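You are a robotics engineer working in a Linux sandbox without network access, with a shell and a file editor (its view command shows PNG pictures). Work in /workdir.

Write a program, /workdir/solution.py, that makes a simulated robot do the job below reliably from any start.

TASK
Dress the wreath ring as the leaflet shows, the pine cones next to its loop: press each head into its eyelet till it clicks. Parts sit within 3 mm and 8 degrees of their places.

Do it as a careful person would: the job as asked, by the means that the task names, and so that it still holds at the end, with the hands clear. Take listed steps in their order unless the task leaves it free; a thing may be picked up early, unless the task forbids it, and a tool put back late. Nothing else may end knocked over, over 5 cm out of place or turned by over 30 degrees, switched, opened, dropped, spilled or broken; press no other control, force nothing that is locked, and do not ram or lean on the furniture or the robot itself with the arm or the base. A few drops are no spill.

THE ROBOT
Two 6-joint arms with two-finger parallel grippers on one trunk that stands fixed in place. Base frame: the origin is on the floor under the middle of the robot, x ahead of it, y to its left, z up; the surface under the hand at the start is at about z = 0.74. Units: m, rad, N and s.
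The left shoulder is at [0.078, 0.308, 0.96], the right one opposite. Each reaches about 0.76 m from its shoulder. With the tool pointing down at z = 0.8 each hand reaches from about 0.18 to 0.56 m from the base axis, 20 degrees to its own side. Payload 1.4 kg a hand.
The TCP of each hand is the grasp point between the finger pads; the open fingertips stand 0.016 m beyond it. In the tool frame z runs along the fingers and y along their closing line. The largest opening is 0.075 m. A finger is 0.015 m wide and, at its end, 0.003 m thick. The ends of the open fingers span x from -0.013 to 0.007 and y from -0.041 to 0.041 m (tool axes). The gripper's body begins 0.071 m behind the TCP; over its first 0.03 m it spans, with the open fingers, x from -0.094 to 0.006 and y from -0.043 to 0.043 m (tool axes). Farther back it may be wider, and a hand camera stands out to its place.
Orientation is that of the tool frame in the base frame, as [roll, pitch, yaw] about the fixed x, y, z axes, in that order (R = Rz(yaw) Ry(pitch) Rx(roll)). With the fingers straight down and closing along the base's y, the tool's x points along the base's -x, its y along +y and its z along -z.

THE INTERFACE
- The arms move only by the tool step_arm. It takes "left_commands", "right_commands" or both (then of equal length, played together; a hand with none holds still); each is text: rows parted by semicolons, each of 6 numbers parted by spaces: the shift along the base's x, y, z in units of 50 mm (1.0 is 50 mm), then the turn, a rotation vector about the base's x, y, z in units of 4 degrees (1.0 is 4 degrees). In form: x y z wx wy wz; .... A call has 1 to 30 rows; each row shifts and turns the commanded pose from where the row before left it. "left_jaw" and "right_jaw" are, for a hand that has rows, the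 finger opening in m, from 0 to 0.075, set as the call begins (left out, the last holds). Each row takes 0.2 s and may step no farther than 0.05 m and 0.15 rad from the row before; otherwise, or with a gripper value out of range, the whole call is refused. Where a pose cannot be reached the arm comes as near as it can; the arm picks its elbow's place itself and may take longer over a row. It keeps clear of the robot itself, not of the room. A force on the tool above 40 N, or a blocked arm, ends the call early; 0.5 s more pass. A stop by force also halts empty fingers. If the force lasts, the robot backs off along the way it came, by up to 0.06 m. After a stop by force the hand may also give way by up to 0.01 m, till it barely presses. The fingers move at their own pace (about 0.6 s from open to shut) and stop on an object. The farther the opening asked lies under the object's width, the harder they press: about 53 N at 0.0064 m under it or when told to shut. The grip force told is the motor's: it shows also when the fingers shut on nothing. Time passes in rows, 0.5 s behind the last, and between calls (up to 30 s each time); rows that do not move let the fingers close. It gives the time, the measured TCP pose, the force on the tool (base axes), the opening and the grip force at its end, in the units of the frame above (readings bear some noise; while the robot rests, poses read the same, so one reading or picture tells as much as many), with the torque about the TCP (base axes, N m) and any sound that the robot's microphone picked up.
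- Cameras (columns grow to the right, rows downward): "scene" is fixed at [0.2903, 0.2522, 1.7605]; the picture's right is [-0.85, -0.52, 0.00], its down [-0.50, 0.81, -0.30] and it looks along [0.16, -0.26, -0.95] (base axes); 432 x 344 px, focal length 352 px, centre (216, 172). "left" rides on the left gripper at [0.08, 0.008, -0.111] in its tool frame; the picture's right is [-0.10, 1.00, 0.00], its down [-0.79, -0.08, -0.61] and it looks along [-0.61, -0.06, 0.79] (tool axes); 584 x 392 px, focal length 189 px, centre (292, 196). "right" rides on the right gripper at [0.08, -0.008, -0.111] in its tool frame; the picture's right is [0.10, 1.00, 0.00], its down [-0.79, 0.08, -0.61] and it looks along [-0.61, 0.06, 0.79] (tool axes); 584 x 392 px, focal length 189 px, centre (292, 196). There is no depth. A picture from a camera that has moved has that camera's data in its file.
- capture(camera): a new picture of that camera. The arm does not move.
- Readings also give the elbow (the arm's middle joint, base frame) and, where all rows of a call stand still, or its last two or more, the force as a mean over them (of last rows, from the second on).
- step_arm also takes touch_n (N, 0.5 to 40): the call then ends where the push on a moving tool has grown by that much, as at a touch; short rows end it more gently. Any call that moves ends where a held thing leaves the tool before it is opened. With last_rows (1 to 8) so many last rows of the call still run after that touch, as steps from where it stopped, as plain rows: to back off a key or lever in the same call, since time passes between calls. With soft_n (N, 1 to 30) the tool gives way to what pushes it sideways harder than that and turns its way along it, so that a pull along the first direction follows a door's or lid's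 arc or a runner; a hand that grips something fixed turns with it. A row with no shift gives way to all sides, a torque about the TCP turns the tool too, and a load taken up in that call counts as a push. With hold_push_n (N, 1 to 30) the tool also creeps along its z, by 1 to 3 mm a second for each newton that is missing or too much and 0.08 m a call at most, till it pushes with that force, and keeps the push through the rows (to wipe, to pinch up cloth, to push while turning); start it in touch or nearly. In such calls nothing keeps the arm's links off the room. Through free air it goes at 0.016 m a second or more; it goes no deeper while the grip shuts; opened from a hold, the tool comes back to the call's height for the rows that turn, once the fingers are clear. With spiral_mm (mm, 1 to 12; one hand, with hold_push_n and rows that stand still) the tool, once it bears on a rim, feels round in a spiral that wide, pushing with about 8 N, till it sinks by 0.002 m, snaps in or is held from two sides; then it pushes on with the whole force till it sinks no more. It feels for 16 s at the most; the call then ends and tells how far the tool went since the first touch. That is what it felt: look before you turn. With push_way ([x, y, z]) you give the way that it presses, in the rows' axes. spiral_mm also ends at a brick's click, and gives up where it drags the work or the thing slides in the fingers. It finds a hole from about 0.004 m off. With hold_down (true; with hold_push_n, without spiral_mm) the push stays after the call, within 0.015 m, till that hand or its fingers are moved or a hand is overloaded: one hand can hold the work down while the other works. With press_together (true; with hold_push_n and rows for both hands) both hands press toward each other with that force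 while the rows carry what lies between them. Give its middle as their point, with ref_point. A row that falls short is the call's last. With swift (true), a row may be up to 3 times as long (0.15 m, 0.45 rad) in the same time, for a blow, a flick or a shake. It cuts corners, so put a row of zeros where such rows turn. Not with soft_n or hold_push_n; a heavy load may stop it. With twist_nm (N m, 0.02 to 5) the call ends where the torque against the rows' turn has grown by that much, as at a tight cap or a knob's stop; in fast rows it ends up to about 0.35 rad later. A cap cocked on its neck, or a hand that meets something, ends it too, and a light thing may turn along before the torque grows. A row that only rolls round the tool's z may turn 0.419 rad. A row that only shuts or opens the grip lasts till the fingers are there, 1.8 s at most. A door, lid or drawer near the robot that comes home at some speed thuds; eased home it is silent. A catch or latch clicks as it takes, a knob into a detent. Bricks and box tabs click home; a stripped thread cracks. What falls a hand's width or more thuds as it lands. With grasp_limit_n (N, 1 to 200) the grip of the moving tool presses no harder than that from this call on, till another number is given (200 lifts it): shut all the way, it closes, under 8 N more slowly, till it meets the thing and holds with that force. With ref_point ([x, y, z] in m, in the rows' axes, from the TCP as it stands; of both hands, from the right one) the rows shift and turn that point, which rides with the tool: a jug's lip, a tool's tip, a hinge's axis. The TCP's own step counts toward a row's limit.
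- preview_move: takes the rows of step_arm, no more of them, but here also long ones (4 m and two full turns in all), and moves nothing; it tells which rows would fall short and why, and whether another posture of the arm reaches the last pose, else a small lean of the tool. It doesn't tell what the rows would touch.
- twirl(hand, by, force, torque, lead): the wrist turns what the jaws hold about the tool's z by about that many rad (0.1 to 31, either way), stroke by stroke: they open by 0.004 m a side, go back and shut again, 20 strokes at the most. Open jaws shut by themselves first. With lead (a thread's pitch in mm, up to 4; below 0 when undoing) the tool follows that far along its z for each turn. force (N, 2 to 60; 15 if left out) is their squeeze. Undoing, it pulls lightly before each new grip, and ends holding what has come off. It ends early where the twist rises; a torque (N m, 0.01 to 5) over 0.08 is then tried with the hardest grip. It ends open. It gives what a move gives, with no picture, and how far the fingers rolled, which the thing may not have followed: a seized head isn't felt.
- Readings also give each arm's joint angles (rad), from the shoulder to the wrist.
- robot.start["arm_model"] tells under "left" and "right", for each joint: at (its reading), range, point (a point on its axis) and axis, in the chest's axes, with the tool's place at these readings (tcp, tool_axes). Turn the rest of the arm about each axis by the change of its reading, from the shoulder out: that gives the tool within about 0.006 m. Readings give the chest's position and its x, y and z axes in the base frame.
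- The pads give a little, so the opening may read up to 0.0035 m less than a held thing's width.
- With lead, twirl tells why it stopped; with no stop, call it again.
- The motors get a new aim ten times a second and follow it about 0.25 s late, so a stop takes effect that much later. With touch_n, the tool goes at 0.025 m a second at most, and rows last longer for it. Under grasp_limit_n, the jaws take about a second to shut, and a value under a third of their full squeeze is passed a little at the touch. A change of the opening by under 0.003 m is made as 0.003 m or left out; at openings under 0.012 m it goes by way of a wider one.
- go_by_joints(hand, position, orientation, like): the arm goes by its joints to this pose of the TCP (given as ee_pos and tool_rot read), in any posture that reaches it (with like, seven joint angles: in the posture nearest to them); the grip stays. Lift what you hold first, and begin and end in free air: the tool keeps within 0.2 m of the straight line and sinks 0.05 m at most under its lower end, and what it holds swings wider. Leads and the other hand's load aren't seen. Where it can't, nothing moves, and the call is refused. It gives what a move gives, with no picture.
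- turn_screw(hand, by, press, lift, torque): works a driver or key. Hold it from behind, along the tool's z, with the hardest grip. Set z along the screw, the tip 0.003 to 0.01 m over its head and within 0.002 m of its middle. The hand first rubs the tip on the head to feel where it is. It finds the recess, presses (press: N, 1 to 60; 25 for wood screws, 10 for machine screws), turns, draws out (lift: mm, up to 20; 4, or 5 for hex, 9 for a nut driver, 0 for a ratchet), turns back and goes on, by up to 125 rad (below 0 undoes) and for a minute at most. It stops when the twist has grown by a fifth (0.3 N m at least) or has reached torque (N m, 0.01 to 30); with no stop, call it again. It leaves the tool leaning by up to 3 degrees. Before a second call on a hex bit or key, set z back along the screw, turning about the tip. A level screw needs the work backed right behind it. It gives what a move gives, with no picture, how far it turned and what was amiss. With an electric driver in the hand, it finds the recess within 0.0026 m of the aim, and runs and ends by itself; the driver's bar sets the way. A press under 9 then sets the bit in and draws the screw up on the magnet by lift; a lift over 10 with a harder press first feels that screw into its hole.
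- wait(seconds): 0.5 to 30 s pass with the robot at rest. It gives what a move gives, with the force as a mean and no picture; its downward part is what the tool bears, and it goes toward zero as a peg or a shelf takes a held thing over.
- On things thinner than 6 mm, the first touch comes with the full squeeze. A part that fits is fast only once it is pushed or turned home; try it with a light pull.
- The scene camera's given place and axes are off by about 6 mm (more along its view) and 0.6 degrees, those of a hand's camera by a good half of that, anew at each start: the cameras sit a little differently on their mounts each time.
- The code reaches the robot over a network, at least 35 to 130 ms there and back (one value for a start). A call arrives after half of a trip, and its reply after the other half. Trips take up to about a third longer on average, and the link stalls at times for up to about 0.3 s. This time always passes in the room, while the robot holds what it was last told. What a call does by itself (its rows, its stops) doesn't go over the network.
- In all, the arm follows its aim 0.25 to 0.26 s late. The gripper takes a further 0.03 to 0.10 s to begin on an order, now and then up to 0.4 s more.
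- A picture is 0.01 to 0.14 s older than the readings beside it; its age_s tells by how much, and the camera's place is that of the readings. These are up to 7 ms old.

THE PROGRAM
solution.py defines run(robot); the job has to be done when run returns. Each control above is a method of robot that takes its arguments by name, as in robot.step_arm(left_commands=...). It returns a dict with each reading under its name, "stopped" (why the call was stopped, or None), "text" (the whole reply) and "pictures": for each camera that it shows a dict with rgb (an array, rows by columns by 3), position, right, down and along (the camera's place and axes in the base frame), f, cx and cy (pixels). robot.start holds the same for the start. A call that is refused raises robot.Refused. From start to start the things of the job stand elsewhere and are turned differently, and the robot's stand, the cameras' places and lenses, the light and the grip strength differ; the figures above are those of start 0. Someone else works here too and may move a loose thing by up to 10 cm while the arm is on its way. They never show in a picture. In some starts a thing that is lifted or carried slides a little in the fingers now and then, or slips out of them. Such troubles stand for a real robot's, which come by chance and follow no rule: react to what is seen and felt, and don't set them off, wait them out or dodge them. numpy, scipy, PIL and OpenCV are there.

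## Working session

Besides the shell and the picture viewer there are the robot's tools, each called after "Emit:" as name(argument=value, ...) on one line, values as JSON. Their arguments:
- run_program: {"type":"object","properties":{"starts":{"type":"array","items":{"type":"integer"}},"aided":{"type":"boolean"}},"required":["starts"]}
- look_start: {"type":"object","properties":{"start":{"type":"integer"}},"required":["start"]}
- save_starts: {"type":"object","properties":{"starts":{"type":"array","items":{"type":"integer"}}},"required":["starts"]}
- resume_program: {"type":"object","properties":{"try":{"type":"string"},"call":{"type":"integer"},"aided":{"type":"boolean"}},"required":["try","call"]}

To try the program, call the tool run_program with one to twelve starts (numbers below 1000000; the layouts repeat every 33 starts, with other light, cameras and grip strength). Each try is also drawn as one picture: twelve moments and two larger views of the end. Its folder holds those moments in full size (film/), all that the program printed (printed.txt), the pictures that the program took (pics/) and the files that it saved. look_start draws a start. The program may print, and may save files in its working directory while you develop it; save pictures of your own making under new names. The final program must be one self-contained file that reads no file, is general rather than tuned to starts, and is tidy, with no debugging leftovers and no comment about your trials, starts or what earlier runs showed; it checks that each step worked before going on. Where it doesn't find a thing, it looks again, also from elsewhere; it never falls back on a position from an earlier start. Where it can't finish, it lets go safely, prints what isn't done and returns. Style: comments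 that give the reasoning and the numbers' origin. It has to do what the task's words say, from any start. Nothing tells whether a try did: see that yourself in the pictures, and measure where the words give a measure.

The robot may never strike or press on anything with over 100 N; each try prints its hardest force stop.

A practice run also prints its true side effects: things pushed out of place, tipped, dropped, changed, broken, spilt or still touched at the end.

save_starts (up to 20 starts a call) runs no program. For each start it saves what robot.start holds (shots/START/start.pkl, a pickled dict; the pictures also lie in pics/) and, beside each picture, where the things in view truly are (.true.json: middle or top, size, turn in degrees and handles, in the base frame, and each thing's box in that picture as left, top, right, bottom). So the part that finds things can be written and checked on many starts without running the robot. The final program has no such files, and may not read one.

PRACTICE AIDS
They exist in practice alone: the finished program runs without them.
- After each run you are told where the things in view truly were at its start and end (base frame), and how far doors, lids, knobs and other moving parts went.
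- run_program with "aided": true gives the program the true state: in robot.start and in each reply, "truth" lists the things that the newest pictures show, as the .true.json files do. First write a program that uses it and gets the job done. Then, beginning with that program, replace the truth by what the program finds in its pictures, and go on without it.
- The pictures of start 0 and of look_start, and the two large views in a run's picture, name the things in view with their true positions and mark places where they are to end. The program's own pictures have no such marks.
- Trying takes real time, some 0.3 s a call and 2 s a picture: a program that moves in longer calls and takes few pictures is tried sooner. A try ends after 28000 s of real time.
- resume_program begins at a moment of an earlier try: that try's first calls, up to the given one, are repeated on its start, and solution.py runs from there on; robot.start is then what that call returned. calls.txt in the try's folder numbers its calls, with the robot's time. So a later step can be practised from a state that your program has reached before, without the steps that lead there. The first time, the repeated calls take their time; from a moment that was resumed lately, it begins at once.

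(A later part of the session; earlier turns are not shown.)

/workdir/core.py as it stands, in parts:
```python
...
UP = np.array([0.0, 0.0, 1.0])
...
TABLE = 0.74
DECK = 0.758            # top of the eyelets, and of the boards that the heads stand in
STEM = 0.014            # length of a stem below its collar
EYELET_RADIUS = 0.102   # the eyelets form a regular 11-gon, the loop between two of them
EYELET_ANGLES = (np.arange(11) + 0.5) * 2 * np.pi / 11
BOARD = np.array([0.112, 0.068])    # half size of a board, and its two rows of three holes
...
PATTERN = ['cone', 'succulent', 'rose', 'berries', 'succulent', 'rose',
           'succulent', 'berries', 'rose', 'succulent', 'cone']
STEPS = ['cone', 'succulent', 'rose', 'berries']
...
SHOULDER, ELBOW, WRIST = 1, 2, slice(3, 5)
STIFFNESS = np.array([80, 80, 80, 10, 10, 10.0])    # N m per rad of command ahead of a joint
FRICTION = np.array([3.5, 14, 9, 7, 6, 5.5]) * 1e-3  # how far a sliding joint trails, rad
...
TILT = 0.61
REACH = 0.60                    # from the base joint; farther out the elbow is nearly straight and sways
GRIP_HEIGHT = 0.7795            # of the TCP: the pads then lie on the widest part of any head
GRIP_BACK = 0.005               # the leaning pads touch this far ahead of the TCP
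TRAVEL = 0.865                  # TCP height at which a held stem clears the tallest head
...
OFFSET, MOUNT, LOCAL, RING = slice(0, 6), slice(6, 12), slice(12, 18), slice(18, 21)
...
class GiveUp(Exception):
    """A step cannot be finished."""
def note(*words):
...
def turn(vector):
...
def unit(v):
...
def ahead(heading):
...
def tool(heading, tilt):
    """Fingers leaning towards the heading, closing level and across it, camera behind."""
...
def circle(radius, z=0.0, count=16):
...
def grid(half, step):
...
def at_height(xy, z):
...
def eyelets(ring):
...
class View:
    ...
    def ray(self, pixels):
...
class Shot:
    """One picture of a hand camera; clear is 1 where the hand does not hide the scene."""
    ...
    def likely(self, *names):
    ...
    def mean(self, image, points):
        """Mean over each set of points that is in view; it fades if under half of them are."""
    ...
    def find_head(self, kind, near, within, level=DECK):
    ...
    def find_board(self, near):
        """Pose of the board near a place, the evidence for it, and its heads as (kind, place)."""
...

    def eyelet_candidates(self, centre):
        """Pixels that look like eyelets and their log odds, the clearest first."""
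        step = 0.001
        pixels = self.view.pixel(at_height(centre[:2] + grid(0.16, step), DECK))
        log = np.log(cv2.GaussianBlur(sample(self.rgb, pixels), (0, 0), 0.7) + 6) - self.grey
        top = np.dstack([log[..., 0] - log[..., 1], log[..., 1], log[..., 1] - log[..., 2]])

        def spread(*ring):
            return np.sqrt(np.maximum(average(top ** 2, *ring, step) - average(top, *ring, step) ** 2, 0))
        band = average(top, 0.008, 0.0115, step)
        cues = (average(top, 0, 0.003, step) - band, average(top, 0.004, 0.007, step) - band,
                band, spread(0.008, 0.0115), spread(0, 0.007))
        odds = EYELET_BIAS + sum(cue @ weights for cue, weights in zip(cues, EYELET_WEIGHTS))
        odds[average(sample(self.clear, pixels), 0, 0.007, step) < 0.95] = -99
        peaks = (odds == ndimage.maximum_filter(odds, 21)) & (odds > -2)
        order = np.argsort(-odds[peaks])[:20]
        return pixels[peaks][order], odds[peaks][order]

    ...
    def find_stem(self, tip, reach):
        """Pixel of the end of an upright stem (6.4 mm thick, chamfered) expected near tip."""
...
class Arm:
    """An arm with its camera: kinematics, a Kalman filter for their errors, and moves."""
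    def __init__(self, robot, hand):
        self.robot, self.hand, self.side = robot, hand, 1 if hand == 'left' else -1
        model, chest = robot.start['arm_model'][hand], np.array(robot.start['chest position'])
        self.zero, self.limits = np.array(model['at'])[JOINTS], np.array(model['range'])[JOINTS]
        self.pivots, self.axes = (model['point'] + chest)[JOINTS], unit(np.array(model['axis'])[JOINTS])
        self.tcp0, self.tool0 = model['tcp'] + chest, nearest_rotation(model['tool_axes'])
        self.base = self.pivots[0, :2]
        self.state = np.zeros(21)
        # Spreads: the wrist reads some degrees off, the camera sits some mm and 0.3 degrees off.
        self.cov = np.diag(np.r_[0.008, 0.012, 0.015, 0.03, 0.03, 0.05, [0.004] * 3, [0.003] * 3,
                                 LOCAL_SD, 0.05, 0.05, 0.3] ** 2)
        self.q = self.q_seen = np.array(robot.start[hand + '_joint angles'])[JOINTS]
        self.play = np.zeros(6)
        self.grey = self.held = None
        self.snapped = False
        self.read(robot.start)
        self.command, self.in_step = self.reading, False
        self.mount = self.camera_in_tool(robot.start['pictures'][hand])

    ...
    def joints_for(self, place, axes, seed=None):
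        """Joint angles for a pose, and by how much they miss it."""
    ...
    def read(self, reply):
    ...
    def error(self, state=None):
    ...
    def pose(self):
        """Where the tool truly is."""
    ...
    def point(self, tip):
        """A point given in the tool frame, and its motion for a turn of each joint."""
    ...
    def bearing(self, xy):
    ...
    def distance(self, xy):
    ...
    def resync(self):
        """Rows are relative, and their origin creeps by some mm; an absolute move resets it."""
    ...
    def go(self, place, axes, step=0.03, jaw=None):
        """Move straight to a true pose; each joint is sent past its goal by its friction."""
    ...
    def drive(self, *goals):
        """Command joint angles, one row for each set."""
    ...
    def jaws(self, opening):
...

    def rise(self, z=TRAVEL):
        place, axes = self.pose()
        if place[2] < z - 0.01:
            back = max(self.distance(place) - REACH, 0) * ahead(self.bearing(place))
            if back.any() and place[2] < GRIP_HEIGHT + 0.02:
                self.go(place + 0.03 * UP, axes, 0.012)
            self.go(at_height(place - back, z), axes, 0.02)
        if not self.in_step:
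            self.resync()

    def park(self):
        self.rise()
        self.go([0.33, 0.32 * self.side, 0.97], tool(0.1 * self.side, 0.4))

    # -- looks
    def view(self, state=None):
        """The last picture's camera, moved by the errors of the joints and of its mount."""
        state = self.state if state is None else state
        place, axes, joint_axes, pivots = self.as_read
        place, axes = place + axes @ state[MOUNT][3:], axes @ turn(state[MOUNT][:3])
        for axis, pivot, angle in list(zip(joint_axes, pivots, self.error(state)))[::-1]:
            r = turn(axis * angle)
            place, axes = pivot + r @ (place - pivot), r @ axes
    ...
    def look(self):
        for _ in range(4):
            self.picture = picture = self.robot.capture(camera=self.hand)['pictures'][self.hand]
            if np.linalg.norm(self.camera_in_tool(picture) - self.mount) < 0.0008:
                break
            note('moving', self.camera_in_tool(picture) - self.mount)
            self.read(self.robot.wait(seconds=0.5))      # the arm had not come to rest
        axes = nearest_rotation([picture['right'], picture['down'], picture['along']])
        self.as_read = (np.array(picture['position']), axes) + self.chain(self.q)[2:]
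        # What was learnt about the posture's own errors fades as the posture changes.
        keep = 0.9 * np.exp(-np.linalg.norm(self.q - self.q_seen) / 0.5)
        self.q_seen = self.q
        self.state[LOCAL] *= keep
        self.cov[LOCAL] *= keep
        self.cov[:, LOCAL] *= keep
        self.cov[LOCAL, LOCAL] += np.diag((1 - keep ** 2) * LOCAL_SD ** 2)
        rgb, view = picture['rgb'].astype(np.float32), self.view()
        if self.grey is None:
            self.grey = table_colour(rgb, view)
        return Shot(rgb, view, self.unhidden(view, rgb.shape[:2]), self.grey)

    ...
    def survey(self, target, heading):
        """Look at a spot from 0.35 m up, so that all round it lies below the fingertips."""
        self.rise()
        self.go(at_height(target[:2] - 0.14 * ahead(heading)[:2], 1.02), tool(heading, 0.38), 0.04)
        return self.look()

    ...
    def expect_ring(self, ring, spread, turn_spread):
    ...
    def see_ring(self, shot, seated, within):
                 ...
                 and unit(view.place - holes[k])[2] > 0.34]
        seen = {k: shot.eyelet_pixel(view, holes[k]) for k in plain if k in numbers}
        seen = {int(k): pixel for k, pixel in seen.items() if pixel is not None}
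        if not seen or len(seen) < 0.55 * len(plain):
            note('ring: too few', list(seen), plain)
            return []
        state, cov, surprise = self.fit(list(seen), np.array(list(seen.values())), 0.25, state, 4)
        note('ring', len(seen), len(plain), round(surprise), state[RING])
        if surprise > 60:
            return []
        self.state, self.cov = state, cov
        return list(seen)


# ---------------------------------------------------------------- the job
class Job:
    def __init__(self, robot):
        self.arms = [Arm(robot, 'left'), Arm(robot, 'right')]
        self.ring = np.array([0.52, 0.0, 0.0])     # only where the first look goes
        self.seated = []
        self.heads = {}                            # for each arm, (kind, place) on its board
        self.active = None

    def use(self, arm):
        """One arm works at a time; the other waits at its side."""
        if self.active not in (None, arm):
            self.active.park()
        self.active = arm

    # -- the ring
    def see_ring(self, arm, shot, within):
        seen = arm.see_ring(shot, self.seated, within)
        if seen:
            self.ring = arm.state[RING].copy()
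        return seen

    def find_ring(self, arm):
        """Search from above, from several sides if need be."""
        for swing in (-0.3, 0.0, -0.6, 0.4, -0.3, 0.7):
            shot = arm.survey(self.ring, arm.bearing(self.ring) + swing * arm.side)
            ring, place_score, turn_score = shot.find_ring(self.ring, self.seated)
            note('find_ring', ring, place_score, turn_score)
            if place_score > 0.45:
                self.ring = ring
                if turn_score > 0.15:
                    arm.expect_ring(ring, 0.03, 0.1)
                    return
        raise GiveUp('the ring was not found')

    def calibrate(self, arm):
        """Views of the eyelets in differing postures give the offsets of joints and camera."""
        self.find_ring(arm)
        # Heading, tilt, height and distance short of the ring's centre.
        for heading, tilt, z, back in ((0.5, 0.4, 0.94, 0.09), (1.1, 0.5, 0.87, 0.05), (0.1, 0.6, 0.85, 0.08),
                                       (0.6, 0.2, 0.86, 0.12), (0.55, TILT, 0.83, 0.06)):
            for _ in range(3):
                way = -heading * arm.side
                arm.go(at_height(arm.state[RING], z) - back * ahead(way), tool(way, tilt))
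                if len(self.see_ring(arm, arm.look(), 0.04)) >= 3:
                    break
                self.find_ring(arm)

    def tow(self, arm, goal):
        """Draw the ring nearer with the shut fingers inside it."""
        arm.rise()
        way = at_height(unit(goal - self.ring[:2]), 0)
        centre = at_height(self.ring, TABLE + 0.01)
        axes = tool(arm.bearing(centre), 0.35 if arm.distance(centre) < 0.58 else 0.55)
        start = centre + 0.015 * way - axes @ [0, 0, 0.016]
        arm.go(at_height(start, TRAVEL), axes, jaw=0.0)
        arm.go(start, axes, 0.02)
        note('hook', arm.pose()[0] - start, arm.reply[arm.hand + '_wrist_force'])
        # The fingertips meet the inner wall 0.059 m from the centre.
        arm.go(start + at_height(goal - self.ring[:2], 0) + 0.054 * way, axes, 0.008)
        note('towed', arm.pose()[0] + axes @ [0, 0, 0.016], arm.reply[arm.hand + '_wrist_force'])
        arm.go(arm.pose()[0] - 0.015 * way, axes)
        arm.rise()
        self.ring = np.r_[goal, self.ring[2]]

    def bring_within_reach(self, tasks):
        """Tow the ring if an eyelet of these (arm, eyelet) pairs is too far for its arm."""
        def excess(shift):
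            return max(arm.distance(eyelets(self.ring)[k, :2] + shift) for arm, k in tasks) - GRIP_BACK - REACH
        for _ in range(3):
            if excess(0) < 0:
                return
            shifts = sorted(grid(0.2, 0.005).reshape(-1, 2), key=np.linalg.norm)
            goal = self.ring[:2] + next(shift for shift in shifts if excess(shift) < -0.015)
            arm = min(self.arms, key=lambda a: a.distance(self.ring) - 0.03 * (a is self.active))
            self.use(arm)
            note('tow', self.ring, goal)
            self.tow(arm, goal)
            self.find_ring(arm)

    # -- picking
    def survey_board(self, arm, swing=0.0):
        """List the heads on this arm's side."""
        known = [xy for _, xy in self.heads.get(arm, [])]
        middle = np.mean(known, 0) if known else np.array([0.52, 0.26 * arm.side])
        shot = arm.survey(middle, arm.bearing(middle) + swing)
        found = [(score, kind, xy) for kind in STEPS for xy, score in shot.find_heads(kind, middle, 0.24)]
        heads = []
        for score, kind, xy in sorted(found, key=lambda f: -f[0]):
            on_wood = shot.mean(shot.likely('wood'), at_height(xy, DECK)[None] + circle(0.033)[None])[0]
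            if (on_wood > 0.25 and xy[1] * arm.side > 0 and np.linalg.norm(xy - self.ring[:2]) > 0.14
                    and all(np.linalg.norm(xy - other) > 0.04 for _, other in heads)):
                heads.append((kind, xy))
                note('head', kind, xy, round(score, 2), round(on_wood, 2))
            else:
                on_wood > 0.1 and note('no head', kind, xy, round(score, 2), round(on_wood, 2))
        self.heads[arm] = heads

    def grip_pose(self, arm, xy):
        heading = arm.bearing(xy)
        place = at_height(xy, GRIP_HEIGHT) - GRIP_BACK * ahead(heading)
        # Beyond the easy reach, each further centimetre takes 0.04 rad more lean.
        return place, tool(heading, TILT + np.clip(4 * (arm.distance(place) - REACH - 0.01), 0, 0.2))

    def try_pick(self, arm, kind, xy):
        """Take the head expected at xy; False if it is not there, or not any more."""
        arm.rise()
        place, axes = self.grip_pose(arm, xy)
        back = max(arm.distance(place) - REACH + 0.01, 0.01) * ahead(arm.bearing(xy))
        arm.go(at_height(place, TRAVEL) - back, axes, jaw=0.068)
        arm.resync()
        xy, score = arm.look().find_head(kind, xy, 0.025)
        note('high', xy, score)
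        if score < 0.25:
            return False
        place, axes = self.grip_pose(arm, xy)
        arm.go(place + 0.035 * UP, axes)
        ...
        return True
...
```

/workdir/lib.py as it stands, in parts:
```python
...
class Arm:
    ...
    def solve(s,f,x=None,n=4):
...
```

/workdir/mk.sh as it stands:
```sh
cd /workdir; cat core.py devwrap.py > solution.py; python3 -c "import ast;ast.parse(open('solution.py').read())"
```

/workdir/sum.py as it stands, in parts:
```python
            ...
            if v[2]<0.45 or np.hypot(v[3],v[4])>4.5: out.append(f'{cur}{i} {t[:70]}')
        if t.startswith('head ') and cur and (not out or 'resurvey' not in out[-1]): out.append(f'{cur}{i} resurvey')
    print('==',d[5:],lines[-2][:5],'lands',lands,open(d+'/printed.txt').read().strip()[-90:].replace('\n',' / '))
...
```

```bash
cd /workdir; python3 - <<'E'
s=open('core.py').read()
def rep(a,b,n=1):
    global s
    assert s.count(a)>=1,a
    s=s.replace(a,b)
def between(a,b,new):
    global s
    i=s.index(a); j=s.index(b,i) if b else len(s); s=s[:i]+new+s[j:]

rep('''    def eyelet_candidates(self, centre):''','''    def shows_ring(self, ring):
        """Whether the band lies here: in place, under 4 % of it looks like table or board."""
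        band = at_height(ring, 0) + np.vstack([circle(r, DECK, 48) for r in (0.092, 0.112)])
        return self.mean(self.likely('table', 'wood'), band[None])[0] < 0.07

    def eyelet_candidates(self, centre):''')
rep('''        if surprise > 60:
''','''        if surprise > 60 or not Shot.shows_ring(shot, state[RING]):
''')
rep('''Shot.shows_ring(shot, state[RING])''','shot.shows_ring(state[RING])')

between('    def rise(self','    # -- looks','''    def reaches(self, place, axes, bend=EASY_BEND):
        q, miss = self.joints_for(place, axes, self.q + self.error())
        return miss < 0.001 and q[ELBOW] > bend

    def leaning(self, place, heading, tilt):
        """The tool, leaning as much more than tilt as it takes to work at a place."""
        for lean in np.arange(tilt, MOST_TILT, 0.02):
            if self.reaches(place + 0.035 * UP, tool(heading, lean), 0.8):
                return tool(heading, lean)
        raise GiveUp('a place is out of reach')

    def go_near(self, place, axes, step=0.03, jaw=None):
        """Go to a pose in free air, drawn back till the elbow is well bent."""
        nearer = (place - back * ahead(self.bearing(place)) for back in np.arange(0, 0.3, 0.01))
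        self.go(next((p for p in nearer if self.reaches(p, axes)), place), axes, step, jaw)

    def rise(self):
        """Straight up out of the heads, then on to the travelling height."""
        place, axes = self.pose()
        if place[2] < GRIP_HEIGHT + 0.02 and self.reaches(place + 0.03 * UP, axes, 0.4):
            self.go(place + 0.03 * UP, axes, 0.012)
        if place[2] < TRAVEL - 0.01:
            self.go_near(at_height(place, TRAVEL), axes, 0.02)
        if not self.in_step:
            self.resync()

    def let_go(self):
        """Open by 6 mm a side: clear of the head, and still clear of its neighbours."""
        self.held = None
        self.jaws(min(self.width + 0.012, 0.075))

    def park(self):
        self.rise()
        self.go([0.33, 0.32 * self.side, 0.97], tool(0.1 * self.side, 0.4))

''')
rep('''REACH = 0.60                    # from the base joint; farther out the elbow is nearly straight and sways
''','''MOST_TILT = 0.87
EASY_BEND = 0.85                # a straighter elbow sways and settles late
REACH = 0.60                    # from the base joint, with that bend and the usual lean
''')
rep('''        self.go(at_height(target[:2] - 0.14 * ahead(heading)[:2], 1.02), tool(heading, 0.38), 0.04)''',
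'''        self.go_near(at_height(target, 1.02) - 0.14 * ahead(heading), tool(heading, 0.38), 0.04)''')
rep('''            self.picture = picture = self.robot.capture(camera=self.hand)['pictures'][self.hand]
''','''            reply = self.robot.capture(camera=self.hand)
            self.picture = picture = reply['pictures'][self.hand]
            self.snapped |= 'snap' in reply['text']
''')

between('class Job:',None,'''class Job:
    def __init__(self, robot):
        self.arms = [Arm(robot, 'left'), Arm(robot, 'right')]
        # The first looks go to the middle of the table and to either side of it.
        self.ring = np.array([0.52, 0.0, 0.0])
        self.boards = {arm: np.array([0.52, 0.27 * arm.side, 0.0]) for arm in self.arms}
        self.heads = {arm: [] for arm in self.arms}      # (kind, place) on the arm's board
        self.seated, self.silent = [], []                # filled eyelets; those without a snap
        self.active = None

    def use(self, arm):
        """One arm works at a time; the other waits at its side."""
        if self.active not in (None, arm):
            self.active.park()
        self.active = arm

    # -- the ring
    def see_ring(self, arm, shot, within):
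        seen = arm.see_ring(shot, self.seated, within)
        if seen:
            self.ring = arm.state[RING].copy()
        return seen

    def find_ring(self, arm):
        """Search from above, from several sides if need be."""
        for swing in (-0.3, 0.0, -0.6, 0.4, -0.3, 0.7, 0.2, -0.8):
            shot = arm.survey(self.ring, arm.bearing(self.ring) + swing * arm.side)
            ring, place_score, turn_score = shot.find_ring(self.ring, self.seated)
            note('find_ring', ring, place_score, turn_score)
            if place_score > 0.45:
                self.ring = ring
                if turn_score > 0.15:
                    arm.expect_ring(ring, 0.03, 0.1)
                    self.see_ring(arm, shot, 0.028)
                    return
        raise GiveUp('the ring was not found')

    def calibrate(self, arm):
        """Views of the eyelets in differing postures give the offsets of joints and camera."""
        self.find_ring(arm)
        # Heading, tilt, height and distance short of the ring's centre.
        for heading, tilt, z, back in ((0.5, 0.4, 0.94, 0.09), (1.1, 0.5, 0.87, 0.05), (0.1, 0.6, 0.85, 0.08),
                                       (0.6, 0.2, 0.86, 0.12), (0.55, TILT, 0.83, 0.06)):
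            for _ in range(3):
                way = -heading * arm.side
                arm.go_near(at_height(self.ring, z) - back * ahead(way), tool(way, tilt))
                if len(self.see_ring(arm, arm.look(), 0.04)) >= 3:
                    break
                self.find_ring(arm)

    def tow(self, arm, shift):
        """Draw the ring along with the shut fingers inside it."""
        self.find_ring(arm)
        way = at_height(unit(shift), 0)
        hook = at_height(self.ring, TABLE + 0.012) + 0.025 * way
        axes = arm.leaning(hook + 0.016 * UP, arm.bearing(hook), 0.35)
        hook = hook - axes @ [0, 0, 0.016]           # from the fingertips back to the TCP
        arm.go_near(at_height(hook, TRAVEL), axes, jaw=0.0)
        arm.resync()
        arm.go(hook + 0.035 * UP, axes)
        arm.go(hook, axes, 0.01)
        note('hook', arm.pose()[0] - hook, arm.reply[arm.hand + '_wrist_force'])
        if arm.pose()[0][2] < hook[2] + 0.006:       # else it stands on something
            # The fingertips meet the inner wall about 0.075 m from the centre.
            arm.go(hook + at_height(shift, 0) + 0.05 * way, axes, 0.008)
            note('towed', arm.pose()[0] + axes @ [0, 0, 0.016], arm.reply[arm.hand + '_wrist_force'])
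            arm.go(arm.pose()[0] - 0.025 * way, axes)
            self.ring[:2] += shift
        self.find_ring(arm)

    def bring_within_reach(self, tasks):
        """Tow the ring if an eyelet of these (arm, eyelet) pairs is too far for its arm."""
        def excess(shifts):
            return np.max([np.linalg.norm(eyelets(self.ring)[k, :2] + shifts - arm.base, axis=-1)
                           for arm, k in tasks], 0) - GRIP_BACK - REACH
        for _ in range(4):
            if excess(0) < 0:
                return
            # The shortest way that leaves 15 mm to spare and does not shove a board.
            shifts = grid(0.25, 0.005).reshape(-1, 2)
            cost = np.linalg.norm(shifts, axis=1) + 100 * np.maximum(excess(shifts) + 0.015, 0)
            for board in self.boards.values():
                local = (at_height(self.ring[:2] + shifts - board[:2], 0) @ turn(board[2] * UP))[:, :2]
                gap = np.linalg.norm(np.maximum(abs(local) - BOARD, 0), axis=1) - RING_RADIUS
                cost += 5 * np.maximum(-gap, 0)
            arm = min((a for a in self.arms if not a.held),
                      key=lambda a: a.distance(self.ring) - 0.02 * (a is self.active))
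            self.use(arm)
            note('tow', self.ring, shifts[cost.argmin()])
            self.tow(arm, shifts[cost.argmin()])
        raise GiveUp('the ring could not be drawn within reach')

    # -- picking
    def survey_board(self, arm, swing=0.0):
        """List the heads on this arm's board."""
        near = self.boards[arm]
        board, evidence, heads = arm.survey(near, arm.bearing(near) + swing).find_board(near)
        note('head list', board, round(evidence, 2), [kind for kind, _ in heads])
        self.heads[arm] = []
        if evidence > 0.8 and board[1] * arm.side > 0:
            self.boards[arm], self.heads[arm] = board, heads

    def grip_pose(self, arm, xy):
        heading = arm.bearing(xy)
        place = at_height(xy, GRIP_HEIGHT) - GRIP_BACK * ahead(heading)
        return place, arm.leaning(place, heading, TILT)

    def settle(self, arm, place, axes):
        """Come down round a head; friction leaves the tool some mm off, so correct for it."""
        arm.go(place, axes, 0.012)
        for _ in range(3):
            off = arm.pose()[0] - place
            if not arm.in_step or (np.linalg.norm(off[:2]) < 0.003 and abs(off[2]) < 0.0018):
                break
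            note('settle', off * 1e3)
            arm.go(place, axes)
        return arm.in_step and np.linalg.norm(arm.pose()[0] - place) < 0.008

    def grip(self, arm, kind, xy):
        """Close on an upright head; False, and open again, if the width is not a head's."""
        arm.jaws(0.0)
        if not 0.034 < arm.width < 0.054:
            note('! width', arm.width)
            arm.jaws(0.06)
            return False
        place, axes = arm.pose()
        arm.held, arm.tip, arm.upright = kind, axes.T @ (at_height(xy, DECK - STEM) - place), axes.T @ UP
        return True

    def try_pick(self, arm, kind, xy):
        """Take the head expected at xy; False if it is not there, or not any more."""
        arm.rise()
        place, axes = self.grip_pose(arm, xy)
        arm.go_near(at_height(place, TRAVEL) - 0.01 * ahead(arm.bearing(xy)), axes, jaw=0.068)
        arm.resync()
        xy, score = arm.look().find_head(kind, xy, 0.025)
        note('high', xy, score)
        if score < 0.25:
            return False
        place, axes = self.grip_pose(arm, xy)
        arm.go(place + 0.035 * UP, axes)
        if not self.settle(arm, place, axes):
            return False
        # The board may have been shifted while the hand came down.  Seen this flat, the
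        # distance ahead is far less certain than that to the side.
        seen, score = arm.look().find_head(kind, xy, 0.025)
        off = turn(-arm.bearing(xy) * UP) @ at_height(seen - xy, 0)
        note('at', off * 1e3, score, (arm.pose()[0] - place) * 1e3)
        if score < 0.25 or abs(off[0] - 0.004) > 0.018 or abs(off[1]) > 0.008 or not self.grip(arm, kind, xy):
            return False
        arm.source = xy
        arm.go(arm.pose()[0] + 0.03 * UP, arm.pose()[1], 0.008)
        self.gauge(arm)
        return True

    def pick(self, arm, kind):
        for swing in (0.0, 0.0, 0.4, -0.4, 0.0, 0.0):
            places = [xy for k, xy in self.heads[arm] if k == kind]
            if places:
                xy = min(places, key=arm.distance)
                if self.try_pick(arm, kind, xy):
                    self.heads[arm] = [head for head in self.heads[arm] if head[1] is not xy]
                    return
            self.survey_board(arm, swing)
        raise GiveUp('no %s could be picked' % kind)

    def gauge(self, arm):
        """Measure the stem's end: it lies where its sight line meets its known level."""
        shot = arm.look()
        tip = arm.point(arm.tip)[0]
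        pixel, score = shot.find_stem(tip, 16)
        place, axes = arm.pose()
        sight, up = shot.view.ray(pixel), axes @ arm.upright
        end = shot.view.place + sight * ((tip - shot.view.place) @ up) / (sight @ up)
        note('stem', arm.held, pixel, round(score, 2), turn(-arm.bearing(tip) * UP) @ (end - tip) * 1e3, arm.width)
        if score > 0.3:
            arm.tip = axes.T @ (end - place)
        return score > 0.3

    # -- placing
    def holding(self, arm, tip_place, heading):
        """The tool's pose that has the stem's end at a place and the stem upright."""
        across = unit(np.array([0, 1, 0]) - arm.upright[1] * arm.upright)
        axes = turn(heading * UP) @ np.array([np.cross(across, arm.upright), across, arm.upright])
        return tip_place - axes @ arm.tip, axes

    def heading_for(self, arm, k):
        """A heading that keeps the fingers off the neighbours and the eyelet in sight."""
        holes = eyelets(self.ring)

        def cost(heading):
            total = ((heading - arm.bearing(holes[k])) / 0.6) ** 2
            for n in self.seated:
                forward, side, _ = turn(-heading * UP) @ (holes[n] - holes[k])
                # At the heads' rims an opened finger spans these stretches ahead and aside.
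                gap = np.hypot(forward - np.clip(forward, -0.02, 0.005),
                               abs(side) - np.clip(abs(side), 0.024, 0.042)) - 0.024
                total += (max(0.004 - gap, 0) / 0.002) ** 2
                if -0.07 < forward < 0:
                    total += (max(0.029 - abs(side), 0) / 0.006) ** 2
            return total
        headings = sorted(arm.bearing(holes[k]) + np.arange(-0.9, 0.91, 0.05), key=cost)
        return next((h for h in headings if arm.reaches(*self.holding(arm, holes[k] + 0.02 * UP, h), 0.75)),
                    arm.bearing(holes[k]))

    def hover(self, arm, k):
        """Bring the stem 13 mm over its eyelet, correcting by sight; False if that is not seen."""
        arm.rise()
        heading = self.heading_for(arm, k)
        # Short of the ring's middle the stem is seen against the bare table inside it.
        arm.go_near(*self.holding(arm, at_height(self.ring, 0.83) - 0.11 * ahead(heading), heading))
        self.gauge(arm)
        arm.go_near(*self.holding(arm, eyelets(self.ring)[k] + 0.07 * UP - 0.01 * ahead(heading), heading))
        arm.resync()
        arm.expect_ring(self.ring, 0.008, 0.04)
        if k not in self.see_ring(arm, arm.look(), 0.022):
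            return False
        arm.go(*self.holding(arm, eyelets(self.ring)[k] + 0.013 * UP + 0.003 * ahead(heading), heading), 0.02)
        shot = arm.look()
        if not self.see_ring(arm, shot, 0.006):
            note('hover: not seen')
            return shot.shows_ring(self.ring)
        return True

    def line_up(self, arm, target):
        """Aim with the wrist alone, whose jerks move the stem by about a millimetre.

        The last stretch is made by the shoulder alone: the other joints then stick, so the
        stem follows a known arc however the shoulder jerks.
        """
        for _ in range(9):
            tip, motion = arm.point(arm.tip)
            arc = motion[:, SHOULDER] / motion[2, SHOULDER]
            miss = (target - tip + arc * (tip[2] - target[2]))[:2]
            if np.linalg.norm(miss) < 0.0006 or np.linalg.norm(miss) > 0.02:
                break
            effect = (motion - np.outer(arc, motion[2]))[:2, WRIST]
            change = np.zeros(6)
            change[WRIST] = np.linalg.solve(effect, miss)
            change[WRIST] *= np.linalg.norm(effect, axis=0) * abs(change[WRIST]) > 0.0004
            q0 = arm.q
            arm.drive(arm.q + change + FRICTION * np.sign(change))
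            note('want', change[WRIST] * 1e3, 'got', (arm.q - q0) * 1e3)
        note('aim', _, miss * 1e3, (tip[2] - DECK) * 1e3)
        return arm.in_step and np.linalg.norm(miss) < 0.004

    def depth(self, arm):
        return DECK - arm.point(arm.tip)[0][2]

    def land(self, arm):
        """Lower the stem with a few newtons at most; True if it sinks into a hole."""
        for depth in (0.006, 0.012):
            tip, motion = arm.point(arm.tip)
            change = np.zeros(6)
            change[SHOULDER] = (DECK - depth - tip[2]) / motion[2, SHOULDER]
            change += FRICTION * np.sign(change)
            arm.drive(*[arm.q + change * t for t in (0.5, 0.8, 1)])
            note('land', self.depth(arm) * 1e3)
            if self.depth(arm) > 0.0045:
                return True
        # It stands on the ring, which tells the level of its end; the links give 1 mm.
        arm.look()
        if self.depth(arm) < 0.0015:
            arm.tip = arm.tip + arm.upright * max(self.depth(arm) - 0.0005, -0.008)
        else:
            arm.tip = arm.tip + arm.upright * (self.depth(arm) - 0.001) / 2
        return False

    def press(self, arm, forces):
        """Push straight down, harder each time, till the stem snaps home.

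        The joints are springs of very unequal stiffness, so a plain downward command would
        lean the head over.  Each joint is wound up by its own share of the force instead.
        """
        for force in forces:
            if arm.snapped or not arm.in_step or self.depth(arm) > 0.0175:
                return
            wind = arm.point(arm.tip)[1].T @ (-force * UP) / STIFFNESS
            ramp = np.linspace(0, 1, int(force / 5.5) + 2)
            arm.drive(*[arm.q + wind * t for t in np.r_[ramp[1:], 1, ramp[::-1]]])
            note('press', force, arm.snapped, self.depth(arm) * 1e3)

    def press_again(self, arm, k):
        """Take a head anew that stands loose in its eyelet, and press it."""
        for forces in ((22, 26), (26, 30), (30, 34)):
            if arm.snapped:
                return
            note('REGRIP')
            hole, axes = eyelets(self.ring)[k], arm.pose()[1]
            if not arm.in_step:
                arm.resync()
            self.settle(arm, at_height(hole, GRIP_HEIGHT) - GRIP_BACK * unit(at_height(axes[:, 2], 0)), axes)
            if not self.grip(arm, PATTERN[k], hole):
                raise Dropped
            self.press(arm, forces)
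            arm.let_go()

    def place(self, arm, k):
        for _ in range(12):
            self.bring_within_reach([(arm, k)])
            self.use(arm)
            if not self.hover(arm, k):
                self.find_ring(arm)
            elif self.line_up(arm, eyelets(self.ring)[k]) and self.land(arm):
                arm.go(eyelets(self.ring)[k] - 0.012 * UP - arm.pose()[1] @ arm.tip, arm.pose()[1], 0.004)
                self.press(arm, (20, 25))
                # A leaning stem wedges, and would lift the ring.  Let go, it drops in straight.
                if arm.snapped or (0.0065 < self.depth(arm) < 0.0165 and arm.look().shows_ring(self.ring)):
                    arm.let_go()
                    self.press_again(arm, k)
                    return
        raise GiveUp('the %s did not go into its eyelet' % PATTERN[k])

    def put_back(self, arm):
        """Lower a head that cannot be placed to where it was taken, and let go."""
        arm.rise()
        heading = arm.bearing(arm.source)
        arm.go_near(*self.holding(arm, at_height(arm.source, 0.83), heading))
        arm.go(*self.holding(arm, at_height(arm.source, DECK + 0.013), heading), 0.02)
        self.line_up(arm, at_height(arm.source, DECK))
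        self.land(arm)
        arm.let_go()

    # -- the order of work
    def tasks(self):
        """(arm, eyelet) for the heads in sight: those on the left go to the eyelets on the left."""
        tasks = []
        for kind in STEPS:
            holes = sorted((k for k in range(11) if PATTERN[k] == kind and k not in self.seated),
                           key=lambda k: -eyelets(self.ring)[k, 1])
            arms = [arm for arm in self.arms for head, _ in self.heads[arm] if head == kind]
            tasks += sorted(zip(arms, holes), key=lambda task: task[0] is not self.active)
        return tasks

    def next_task(self):
        """The next head of the leaflet's first unfinished step; looks again for a missing one."""
        kind = min((PATTERN[k] for k in range(11) if k not in self.seated), key=STEPS.index)
        for swing in (0.0, 0.4, -0.4, None):
            if self.tasks() and PATTERN[self.tasks()[0][1]] == kind:
                self.bring_within_reach(self.tasks())
                return self.tasks()[0]
            for arm in self.arms if swing is not None else ():
                self.use(arm)
                self.survey_board(arm, swing)
        raise GiveUp('no %s was found' % kind)

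    def work(self):
        for arm in self.arms:
            arm.park()
        for arm in self.arms:
            self.use(arm)
            self.calibrate(arm)
            self.survey_board(arm)
        while len(self.seated) < 11:
            arm, k = self.next_task()
            self.use(arm)
            note('TASK', arm.hand, k, PATTERN[k])
            try:
                arm.snapped = False
                self.pick(arm, PATTERN[k])
                arm.snapped = False
                self.place(arm, k)
            except Dropped:
                note('DROPPED', arm.pose()[0])
                arm.held = None
                if not arm.snapped:
                    at = arm.pose()[0]
                    arm.survey(at, arm.bearing(at))
                    arm.survey(at, arm.bearing(at) + 0.5)
                    raise GiveUp('dropped')
            self.seated.append(k)
            if not arm.snapped:
                self.silent.append(k)
            arm.rise()


def run(robot):
    job = Job(robot)
    try:
        job.work()
    except GiveUp as trouble:
        print('Stopped:', trouble)
    for arm in sorted(job.arms, key=lambda a: a is not job.active):
        if arm.held:
            try:
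                job.put_back(arm)
            except (GiveUp, Dropped):
                arm.let_go()
        arm.park()
    missing = [PATTERN[k] for k in range(11) if k not in job.seated or k in job.silent]
    print('Not pressed in: ' + ', '.join(missing) if missing else 'All eleven heads have snapped in.')
''')
rep('''EYELET_RADIUS = 0.102 ''','''RING_RADIUS = 0.135     # to the tips of its leaves
EYELET_RADIUS = 0.102 ''')
rep('''        self.grey = self.held = None
''','''        self.grey = self.held = None
        self.tip = self.upright = self.source = None     # of a held head: stem's end and axis, where from
''')
open('core.py','w').write(s)
E
sed -i "s/t.startswith('head ') and cur/t.startswith('head list') and cur/" sum.py; sh mk.sh; python3 -m pyflakes core.py 2>&1 | head
```

```text
python3.13: No module named pyflakes
```

Emit:
run_program(starts=[39,40,46,43,44,45])

```text
start 39: the program ran to its end; ended at 379 s after 313 calls; force stops 0; side effects: none; picture: runs/021_start39/film.png
truly, at the start (base frame, m): wreath ring middle [0.575, 0.027, 0.753], turned -90.0 degrees; cream rose middle [0.473, 0.244, 0.766], turned 31.0 degrees; teal succulent middle [0.382, 0.305, 0.765], turned -80.0 degrees; red berry cluster middle [0.443, -0.316, 0.766], turned -179.0 degrees; cream rose middle [0.426, -0.242, 0.766], turned 144.0 degrees; teal succulent middle [0.519, -0.299, 0.765], turned -105.0 degrees; pine cone middle [0.396, 0.23, 0.77], turned -43.0 degrees; pine cone middle [0.579, -0.208, 0.77], turned -68.0 degrees; teal succulent middle [0.549, 0.259, 0.765], turned 105.0 degrees; cream rose middle [0.503, -0.225, 0.766], turned -142.0 degrees; red berry cluster middle [0.536, 0.333, 0.766], turned 68.0 degrees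; teal succulent middle [0.459, 0.319, 0.765], turned -6.0 degrees; drilled board middle [0.511, -0.262, 0.749], turned -78.0 degrees; drilled board middle [0.466, 0.282, 0.749], turned -80.0 degrees; square post middle [0.514, -0.482, 0.751], turned -90.0 degrees; square post middle [0.514, -0.54, 0.751], turned -90.0 degrees
truly, at the end (base frame, m): wreath ring middle [0.508, 0.002, 0.753], turned -94.0 degrees; cream rose middle [0.473, 0.244, 0.766], turned 31.0 degrees; teal succulent middle [0.382, 0.305, 0.765], turned -80.0 degrees; red berry cluster middle [0.446, -0.314, 0.766], turned 179.0 degrees; cream rose middle [0.433, -0.24, 0.766], turned 142.0 degrees; teal succulent middle [0.522, -0.3, 0.765], turned -106.0 degrees; pine cone middle [0.396, 0.23, 0.77], turned -43.0 degrees; pine cone middle [0.587, -0.213, 0.77], turned -53.0 degrees; teal succulent middle [0.549, 0.259, 0.765], turned 105.0 degrees; cream rose middle [0.509, -0.226, 0.766], turned -144.0 degrees; red berry cluster middle [0.536, 0.333, 0.766], turned 68.0 degrees; teal succulent middle [0.459, 0.319, 0.765], turned -6.0 degrees; drilled board middle [0.466, 0.282, 0.749], turned -80.0 degrees; drilled board middle [0.517, -0.263, 0.749], turned -80.0 degrees; small leaf ring middle [0.488, 0.487, 0.751], turned -44.0 degrees; square post middle [0.514, -0.482, 0.751], turned -90.0 degrees
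Stopped: the cone did not go into its eyelet
Not pressed in: cone, succulent, rose, berries, succulent, rose, succulent, berries, rose, succulent, cone

start 40: the program ran to its end; ended at 464 s after 410 calls; force stops 1, the hardest at 40 N; side effects: none; picture: runs/021_start40/film.png
truly, at the start (base frame, m): wreath ring middle [0.548, 0.021, 0.753], turned -90.0 degrees; cream rose middle [0.553, 0.256, 0.766], turned -5.0 degrees; teal succulent middle [0.517, 0.359, 0.765], turned -116.0 degrees; red berry cluster middle [0.485, -0.336, 0.766], turned -163.0 degrees; cream rose middle [0.449, -0.269, 0.766], turned 160.0 degrees; teal succulent middle [0.554, -0.3, 0.765], turned -89.0 degrees; pine cone middle [0.483, 0.291, 0.77], turned -79.0 degrees; pine cone middle [0.588, -0.197, 0.77], turned -52.0 degrees; teal succulent middle [0.623, 0.222, 0.765], turned 69.0 degrees; cream rose middle [0.518, -0.233, 0.766], turned -126.0 degrees; red berry cluster middle [0.657, 0.29, 0.766], turned 32.0 degrees; teal succulent middle [0.587, 0.325, 0.765], turned -42.0 degrees; small leaf ring middle [0.488, 0.487, 0.751], turned -44.0 degrees; medium petal ring middle [0.49, 0.624, 0.754], turned 25.0 degrees; square post middle [0.514, -0.482, 0.751], turned -90.0 degrees; square post middle [0.514, -0.54, 0.751], turned -90.0 degrees
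truly, at the end (base frame, m): wreath ring middle [0.444, 0.076, 0.753], turned -88.0 degrees; cream rose middle [0.441, 0.177, 0.767], turned -18.0 degrees; teal succulent middle [0.494, 0.155, 0.765], turned -143.0 degrees; red berry cluster middle [0.39, -0.018, 0.766], turned -165.0 degrees; cream rose middle [0.327, 0.073, 0.767], turned -129.0 degrees; teal succulent middle [0.499, 0.001, 0.765], turned -55.0 degrees; pine cone middle [0.526, 0.108, 0.77], turned -100.0 degrees; pine cone middle [0.528, 0.051, 0.77], turned -29.0 degrees; teal succulent middle [0.346, 0.018, 0.765], turned 31.0 degrees; cream rose middle [0.447, -0.024, 0.767], turned -100.0 degrees; red berry cluster middle [0.384, 0.167, 0.766], turned 42.0 degrees; teal succulent middle [0.342, 0.128, 0.765], turned -76.0 degrees; drilled board middle [0.535, -0.268, 0.749], turned -63.0 degrees; square post middle [0.514, -0.482, 0.751], turned -90.0 degrees; small leaf ring middle [0.488, 0.487, 0.751], turned -44.0 degrees; drilled board middle [0.569, 0.29, 0.749], turned -116.0 degrees
All eleven heads have snapped in.

start 46: the program ran to its end; ended at 488 s after 414 calls; force stops 0; side effects: none; picture: runs/021_start46/film.png
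truly, at the start (base frame, m): wreath ring middle [0.545, 0.031, 0.753], turned -86.0 degrees; cream rose middle [0.588, 0.246, 0.766], turned 30.0 degrees; teal succulent middle [0.499, 0.309, 0.765], turned -81.0 degrees; red berry cluster middle [0.415, -0.275, 0.766], turned 137.0 degrees; cream rose middle [0.456, -0.211, 0.766], turned 100.0 degrees; teal succulent middle [0.481, -0.317, 0.765], turned -149.0 degrees; pine cone middle [0.511, 0.234, 0.77], turned -44.0 degrees; pine cone middle [0.587, -0.294, 0.77], turned -112.0 degrees; teal succulent middle [0.665, 0.258, 0.765], turned 104.0 degrees; cream rose middle [0.522, -0.252, 0.766], turned 174.0 degrees; red berry cluster middle [0.654, 0.333, 0.766], turned 67.0 degrees; teal succulent middle [0.576, 0.321, 0.765], turned -7.0 degrees; small leaf ring middle [0.488, 0.487, 0.751], turned -44.0 degrees; square post middle [0.514, -0.482, 0.751], turned -90.0 degrees; square post middle [0.514, -0.54, 0.751], turned -90.0 degrees; medium petal ring middle [0.49, 0.624, 0.754], turned 25.0 degrees
truly, at the end (base frame, m): wreath ring middle [0.452, 0.018, 0.753], turned -87.0 degrees; cream rose middle [0.446, 0.119, 0.767], turned 8.0 degrees; teal succulent middle [0.499, 0.098, 0.765], turned -106.0 degrees; red berry cluster middle [0.399, -0.077, 0.766], turned 130.0 degrees; cream rose middle [0.335, 0.013, 0.767], turned 162.0 degrees; teal succulent middle [0.507, -0.056, 0.765], turned -114.0 degrees; pine cone middle [0.533, 0.051, 0.77], turned -63.0 degrees; pine cone middle [0.536, -0.006, 0.77], turned -74.0 degrees; teal succulent middle [0.354, -0.042, 0.765], turned 59.0 degrees; cream rose middle [0.456, -0.082, 0.767], turned -164.0 degrees; red berry cluster middle [0.39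, 0.108, 0.766], turned 69.0 degrees; teal succulent middle [0.348, 0.069, 0.765], turned -49.0 degrees; drilled board middle [0.501, -0.285, 0.749], turned -122.0 degrees; square post middle [0.514, -0.482, 0.751], turned -90.0 degrees; small leaf ring middle [0.488, 0.487, 0.751], turned -44.0 degrees; drilled board middle [0.581, 0.283, 0.749], turned -81.0 degrees
All eleven heads have snapped in.

start 43: the program ran to its end; ended at 518 s after 440 calls; force stops 0; side effects: none; picture: runs/021_start43/film.png
truly, at the start (base frame, m): wreath ring middle [0.566, 0.007, 0.753], turned -89.0 degrees; cream rose middle [0.496, 0.234, 0.766], turned 28.0 degrees; teal succulent middle [0.409, 0.299, 0.765], turned -83.0 degrees; red berry cluster middle [0.474, -0.29, 0.766], turned 174.0 degrees; cream rose middle [0.467, -0.214, 0.766], turned 137.0 degrees; teal succulent middle [0.551, -0.283, 0.765], turned -112.0 degrees; pine cone middle [0.419, 0.224, 0.77], turned -46.0 degrees; pine cone middle [0.623, -0.201, 0.77], turned -75.0 degrees; teal succulent middle [0.574, 0.243, 0.765], turned 102.0 degrees; cream rose middle [0.545, -0.208, 0.766], turned -149.0 degrees; red berry cluster middle [0.564, 0.319, 0.766], turned 65.0 degrees; teal succulent middle [0.487, 0.309, 0.765], turned -9.0 degrees; small leaf ring middle [0.488, 0.487, 0.751], turned -44.0 degrees; square post middle [0.514, -0.482, 0.751], turned -90.0 degrees; square post middle [0.514, -0.54, 0.751], turned -90.0 degrees; drilled board middle [0.492, 0.271, 0.749], turned -83.0 degrees
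truly, at the end (base frame, m): wreath ring middle [0.506, 0.006, 0.753], turned -90.0 degrees; cream rose middle [0.506, 0.108, 0.767], turned 14.0 degrees; teal succulent middle [0.559, 0.084, 0.765], turned -106.0 degrees; red berry cluster middle [0.448, -0.085, 0.766], turned 165.0 degrees; cream rose middle [0.389, 0.008, 0.767], turned -163.0 degrees; teal succulent middle [0.557, -0.07, 0.765], turned -89.0 degrees; pine cone middle [0.589, 0.035, 0.77], turned -69.0 degrees; pine cone middle [0.589, -0.022, 0.77], turned -57.0 degrees; teal succulent middle [0.405, -0.047, 0.765], turned 62.0 degrees; cream rose middle [0.505, -0.094, 0.767], turned -135.0 degrees; red berry cluster middle [0.45, 0.101, 0.766], turned 69.0 degrees; teal succulent middle [0.406, 0.063, 0.765], turned -46.0 degrees; drilled board middle [0.491, 0.271, 0.749], turned -83.0 degrees; small leaf ring middle [0.488, 0.487, 0.751], turned -44.0 degrees; drilled board middle [0.548, -0.246, 0.749], turned -85.0 degrees; square post middle [0.514, -0.482, 0.751], turned -90.0 degrees
All eleven heads have snapped in.

start 44: the program ran to its end; ended at 539 s after 445 calls; force stops 0; side effects: none; picture: runs/021_start44/film.png
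truly, at the start (base frame, m): wreath ring middle [0.568, 0.011, 0.753], turned -92.0 degrees; cream rose middle [0.563, 0.243, 0.766], turned 0.0 degrees; teal succulent middle [0.518, 0.342, 0.765], turned -111.0 degrees; red berry cluster middle [0.409, -0.285, 0.766], turned 160.0 degrees; cream rose middle [0.421, -0.21, 0.766], turned 123.0 degrees; teal succulent middle [0.486, -0.298, 0.765], turned -126.0 degrees; pine cone middle [0.49, 0.271, 0.77], turned -74.0 degrees; pine cone middle [0.575, -0.236, 0.77], turned -89.0 degrees; teal succulent middle [0.636, 0.215, 0.765], turned 74.0 degrees; cream rose middle [0.498, -0.223, 0.766], turned -163.0 degrees; red berry cluster middle [0.663, 0.286, 0.766], turned 37.0 degrees; teal succulent middle [0.59, 0.314, 0.765], turned -37.0 degrees; small leaf ring middle [0.488, 0.487, 0.751], turned -44.0 degrees; medium petal ring middle [0.49, 0.624, 0.754], turned 25.0 degrees; drilled board middle [0.492, -0.261, 0.749], turned -99.0 degrees; drilled board middle [0.577, 0.278, 0.749], turned -111.0 degrees
truly, at the end (base frame, m): wreath ring middle [0.481, 0.015, 0.753], turned -96.0 degrees; cream rose middle [0.492, 0.117, 0.767], turned -16.0 degrees; teal succulent middle [0.541, 0.087, 0.765], turned -141.0 degrees; red berry cluster middle [0.414, -0.07, 0.766], turned 145.0 degrees; cream rose middle [0.365, 0.029, 0.767], turned 174.0 degrees; teal succulent middle [0.525, -0.066, 0.765], turned -101.0 degrees; pine cone middle [0.567, 0.036, 0.77], turned -114.0 degrees; pine cone middle [0.561, -0.021, 0.77], turned -71.0 degrees; teal succulent middle [0.375, -0.028, 0.765], turned 35.0 degrees; cream rose middle [0.47, -0.084, 0.767], turned -144.0 degrees; red berry cluster middle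 [0.434, 0.115, 0.766], turned 40.0 degrees; teal succulent middle [0.387, 0.082, 0.765], turned -74.0 degrees; drilled board middle [0.491, -0.261, 0.749], turned -99.0 degrees; small leaf ring middle [0.488, 0.487, 0.751], turned -44.0 degrees; drilled board middle [0.575, 0.28, 0.749], turned -111.0 degrees; square post middle [0.514, -0.482, 0.751], turned -90.0 degrees
All eleven heads have snapped in.

start 45: the program ran to its end; ended at 460 s after 409 calls; force stops 0; side effects: none; picture: runs/021_start45/film.png
truly, at the start (base frame, m): wreath ring middle [0.564, 0.009, 0.753], turned -90.0 degrees; cream rose middle [0.446, 0.256, 0.766], turned -1.0 degrees; teal succulent middle [0.402, 0.356, 0.765], turned -112.0 degrees; red berry cluster middle [0.402, -0.339, 0.766], turned -160.0 degrees; cream rose middle [0.362, -0.274, 0.766], turned 163.0 degrees; teal succulent middle [0.469, -0.298, 0.765], turned -86.0 degrees; pine cone middle [0.373, 0.285, 0.77], turned -75.0 degrees; pine cone middle [0.496, -0.193, 0.77], turned -49.0 degrees; teal succulent middle [0.518, 0.227, 0.765], turned 73.0 degrees; cream rose middle [0.429, -0.233, 0.766], turned -123.0 degrees; red berry cluster middle [0.546, 0.298, 0.766], turned 36.0 degrees; teal succulent middle [0.474, 0.327, 0.765], turned -38.0 degrees; drilled board middle [0.46, 0.292, 0.749], turned -112.0 degrees; drilled board middle [0.449, -0.266, 0.749], turned -59.0 degrees
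truly, at the end (base frame, m): wreath ring middle [0.499, 0.009, 0.753], turned -94.0 degrees; cream rose middle [0.445, 0.256, 0.766], turned -1.0 degrees; teal succulent middle [0.556, 0.084, 0.765], turned -145.0 degrees; red berry cluster middle [0.402, -0.339, 0.766], turned -160.0 degrees; cream rose middle [0.363, -0.274, 0.766], turned 163.0 degrees; teal succulent middle [0.546, -0.07, 0.765], turned -61.0 degrees; pine cone middle [0.584, 0.034, 0.77], turned -113.0 degrees; pine cone middle [0.58, -0.024, 0.77], turned -39.0 degrees; teal succulent middle [0.395, -0.038, 0.765], turned 36.0 degrees; cream rose middle [0.429, -0.233, 0.766], turned -123.0 degrees; red berry cluster middle [0.546, 0.298, 0.766], turned 36.0 degrees; teal succulent middle [0.402, 0.072, 0.765], turned -76.0 degrees; drilled board middle [0.459, 0.291, 0.749], turned -112.0 degrees; drilled board middle [0.449, -0.266, 0.749], turned -59.0 degrees; small leaf ring middle [0.488, 0.487, 0.751], turned -44.0 degrees; square post middle [0.514, -0.482, 0.751], turned -90.0 degrees
Stopped: no rose could be picked
Not pressed in: rose, berries, rose, berries, rose
```

```bash
cd /workdir; python3 sum.py 021; python3 sl.py 021
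```

```text
== 021_start39 370.9 lands 1 cone, succulent, rose, berries, succulent, rose, succulent, berries, rose, succulent, cone
    r10#69 ! width 0.0 | r10#70 resurvey | r10#76 find_ring | r10#79 find_ring | r10#82 find_ring | r10#85 find_ring | r10#88 find_ring | r10#91 find_ring | r10#94 find_ring | r10#97 find_ring | r10#100 find_ring | r10#103 find_ring | r10#106 find_ring | r10#109 find_ring
== 021_start40 456.8 lands 12 All eleven heads have snapped in.
    l4#47 stop stopped in row 1 (left hand): the force on the tool passed its li | r5#62 resurvey | r8#78 retry
== 021_start43 510.2 lands 13 All eleven heads have snapped in.
    #7 ring: too few [4, 5, 6, 7, 8] [0, 1, 2, 3, 4, 5, 6, 7, 8, 9, 10] | l6#49 retry | l2#77 retry | r7#89 ring: too few [] [] | r7#89 hover: not seen
== 021_start44 531.5 lands 12 All eleven heads have snapped in.
    #0 ring: too few [0, 2, 3, 4, 5, 10] [0, 1, 2, 3, 4, 5, 6, 7, 8, 9, 10] | r10#32 find_ring | r10#33 find_ring | l0#38 ring: no match | l0#39 find_ring | l6#64 retry | r9#69 ring: no match | r9#70 find_ring | l2#90 ring: no match | l2#91 find_ring | r7#105 ring: no match | r7#106 find_ring
== 021_start45 455.8 lands 8 Stopped: no rose could be picked / Not pressed in: rose, berries, rose, berries, rose
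    r10#46 ring: no match | r10#47 find_ring | r10#52 find_ring | r10#53 find_ring | r10#54 stem cone [291.5 148.7] 0.85 [10.9 -2. -0.1] 0.0361 | r10#56 retry | r10#57 REGRIP | l4#72 stem succulent [290.7 157.4] 0.7 [ 8.3 -0.8 -0. ] 0.0467 | l4#73 stem succulent [290.3 150. ] 0.79 [-12.7 0.5 -0.1] 0.0467 | r9#91 retry | r5#94 resurvey
== 021_start46 480.4 lands 13 All eleven heads have snapped in.
    r9#30 stem succulent [291.8 154. ] 0.61 [5.6 1.1 0. ] 0.0471 | l1#43 retry | l2#62 REGRIP | l3#90 retry | l3#91 REGRIP
021_start39 0.2 
021_start40 0.7 
021_start43 0.4 #81 [ 0.  -2.3]
021_start44 0.2 
021_start45 0.9 #73 [-0.4 -7.4]
021_start46 0.3 #88 [ 2.  -1.4]
```

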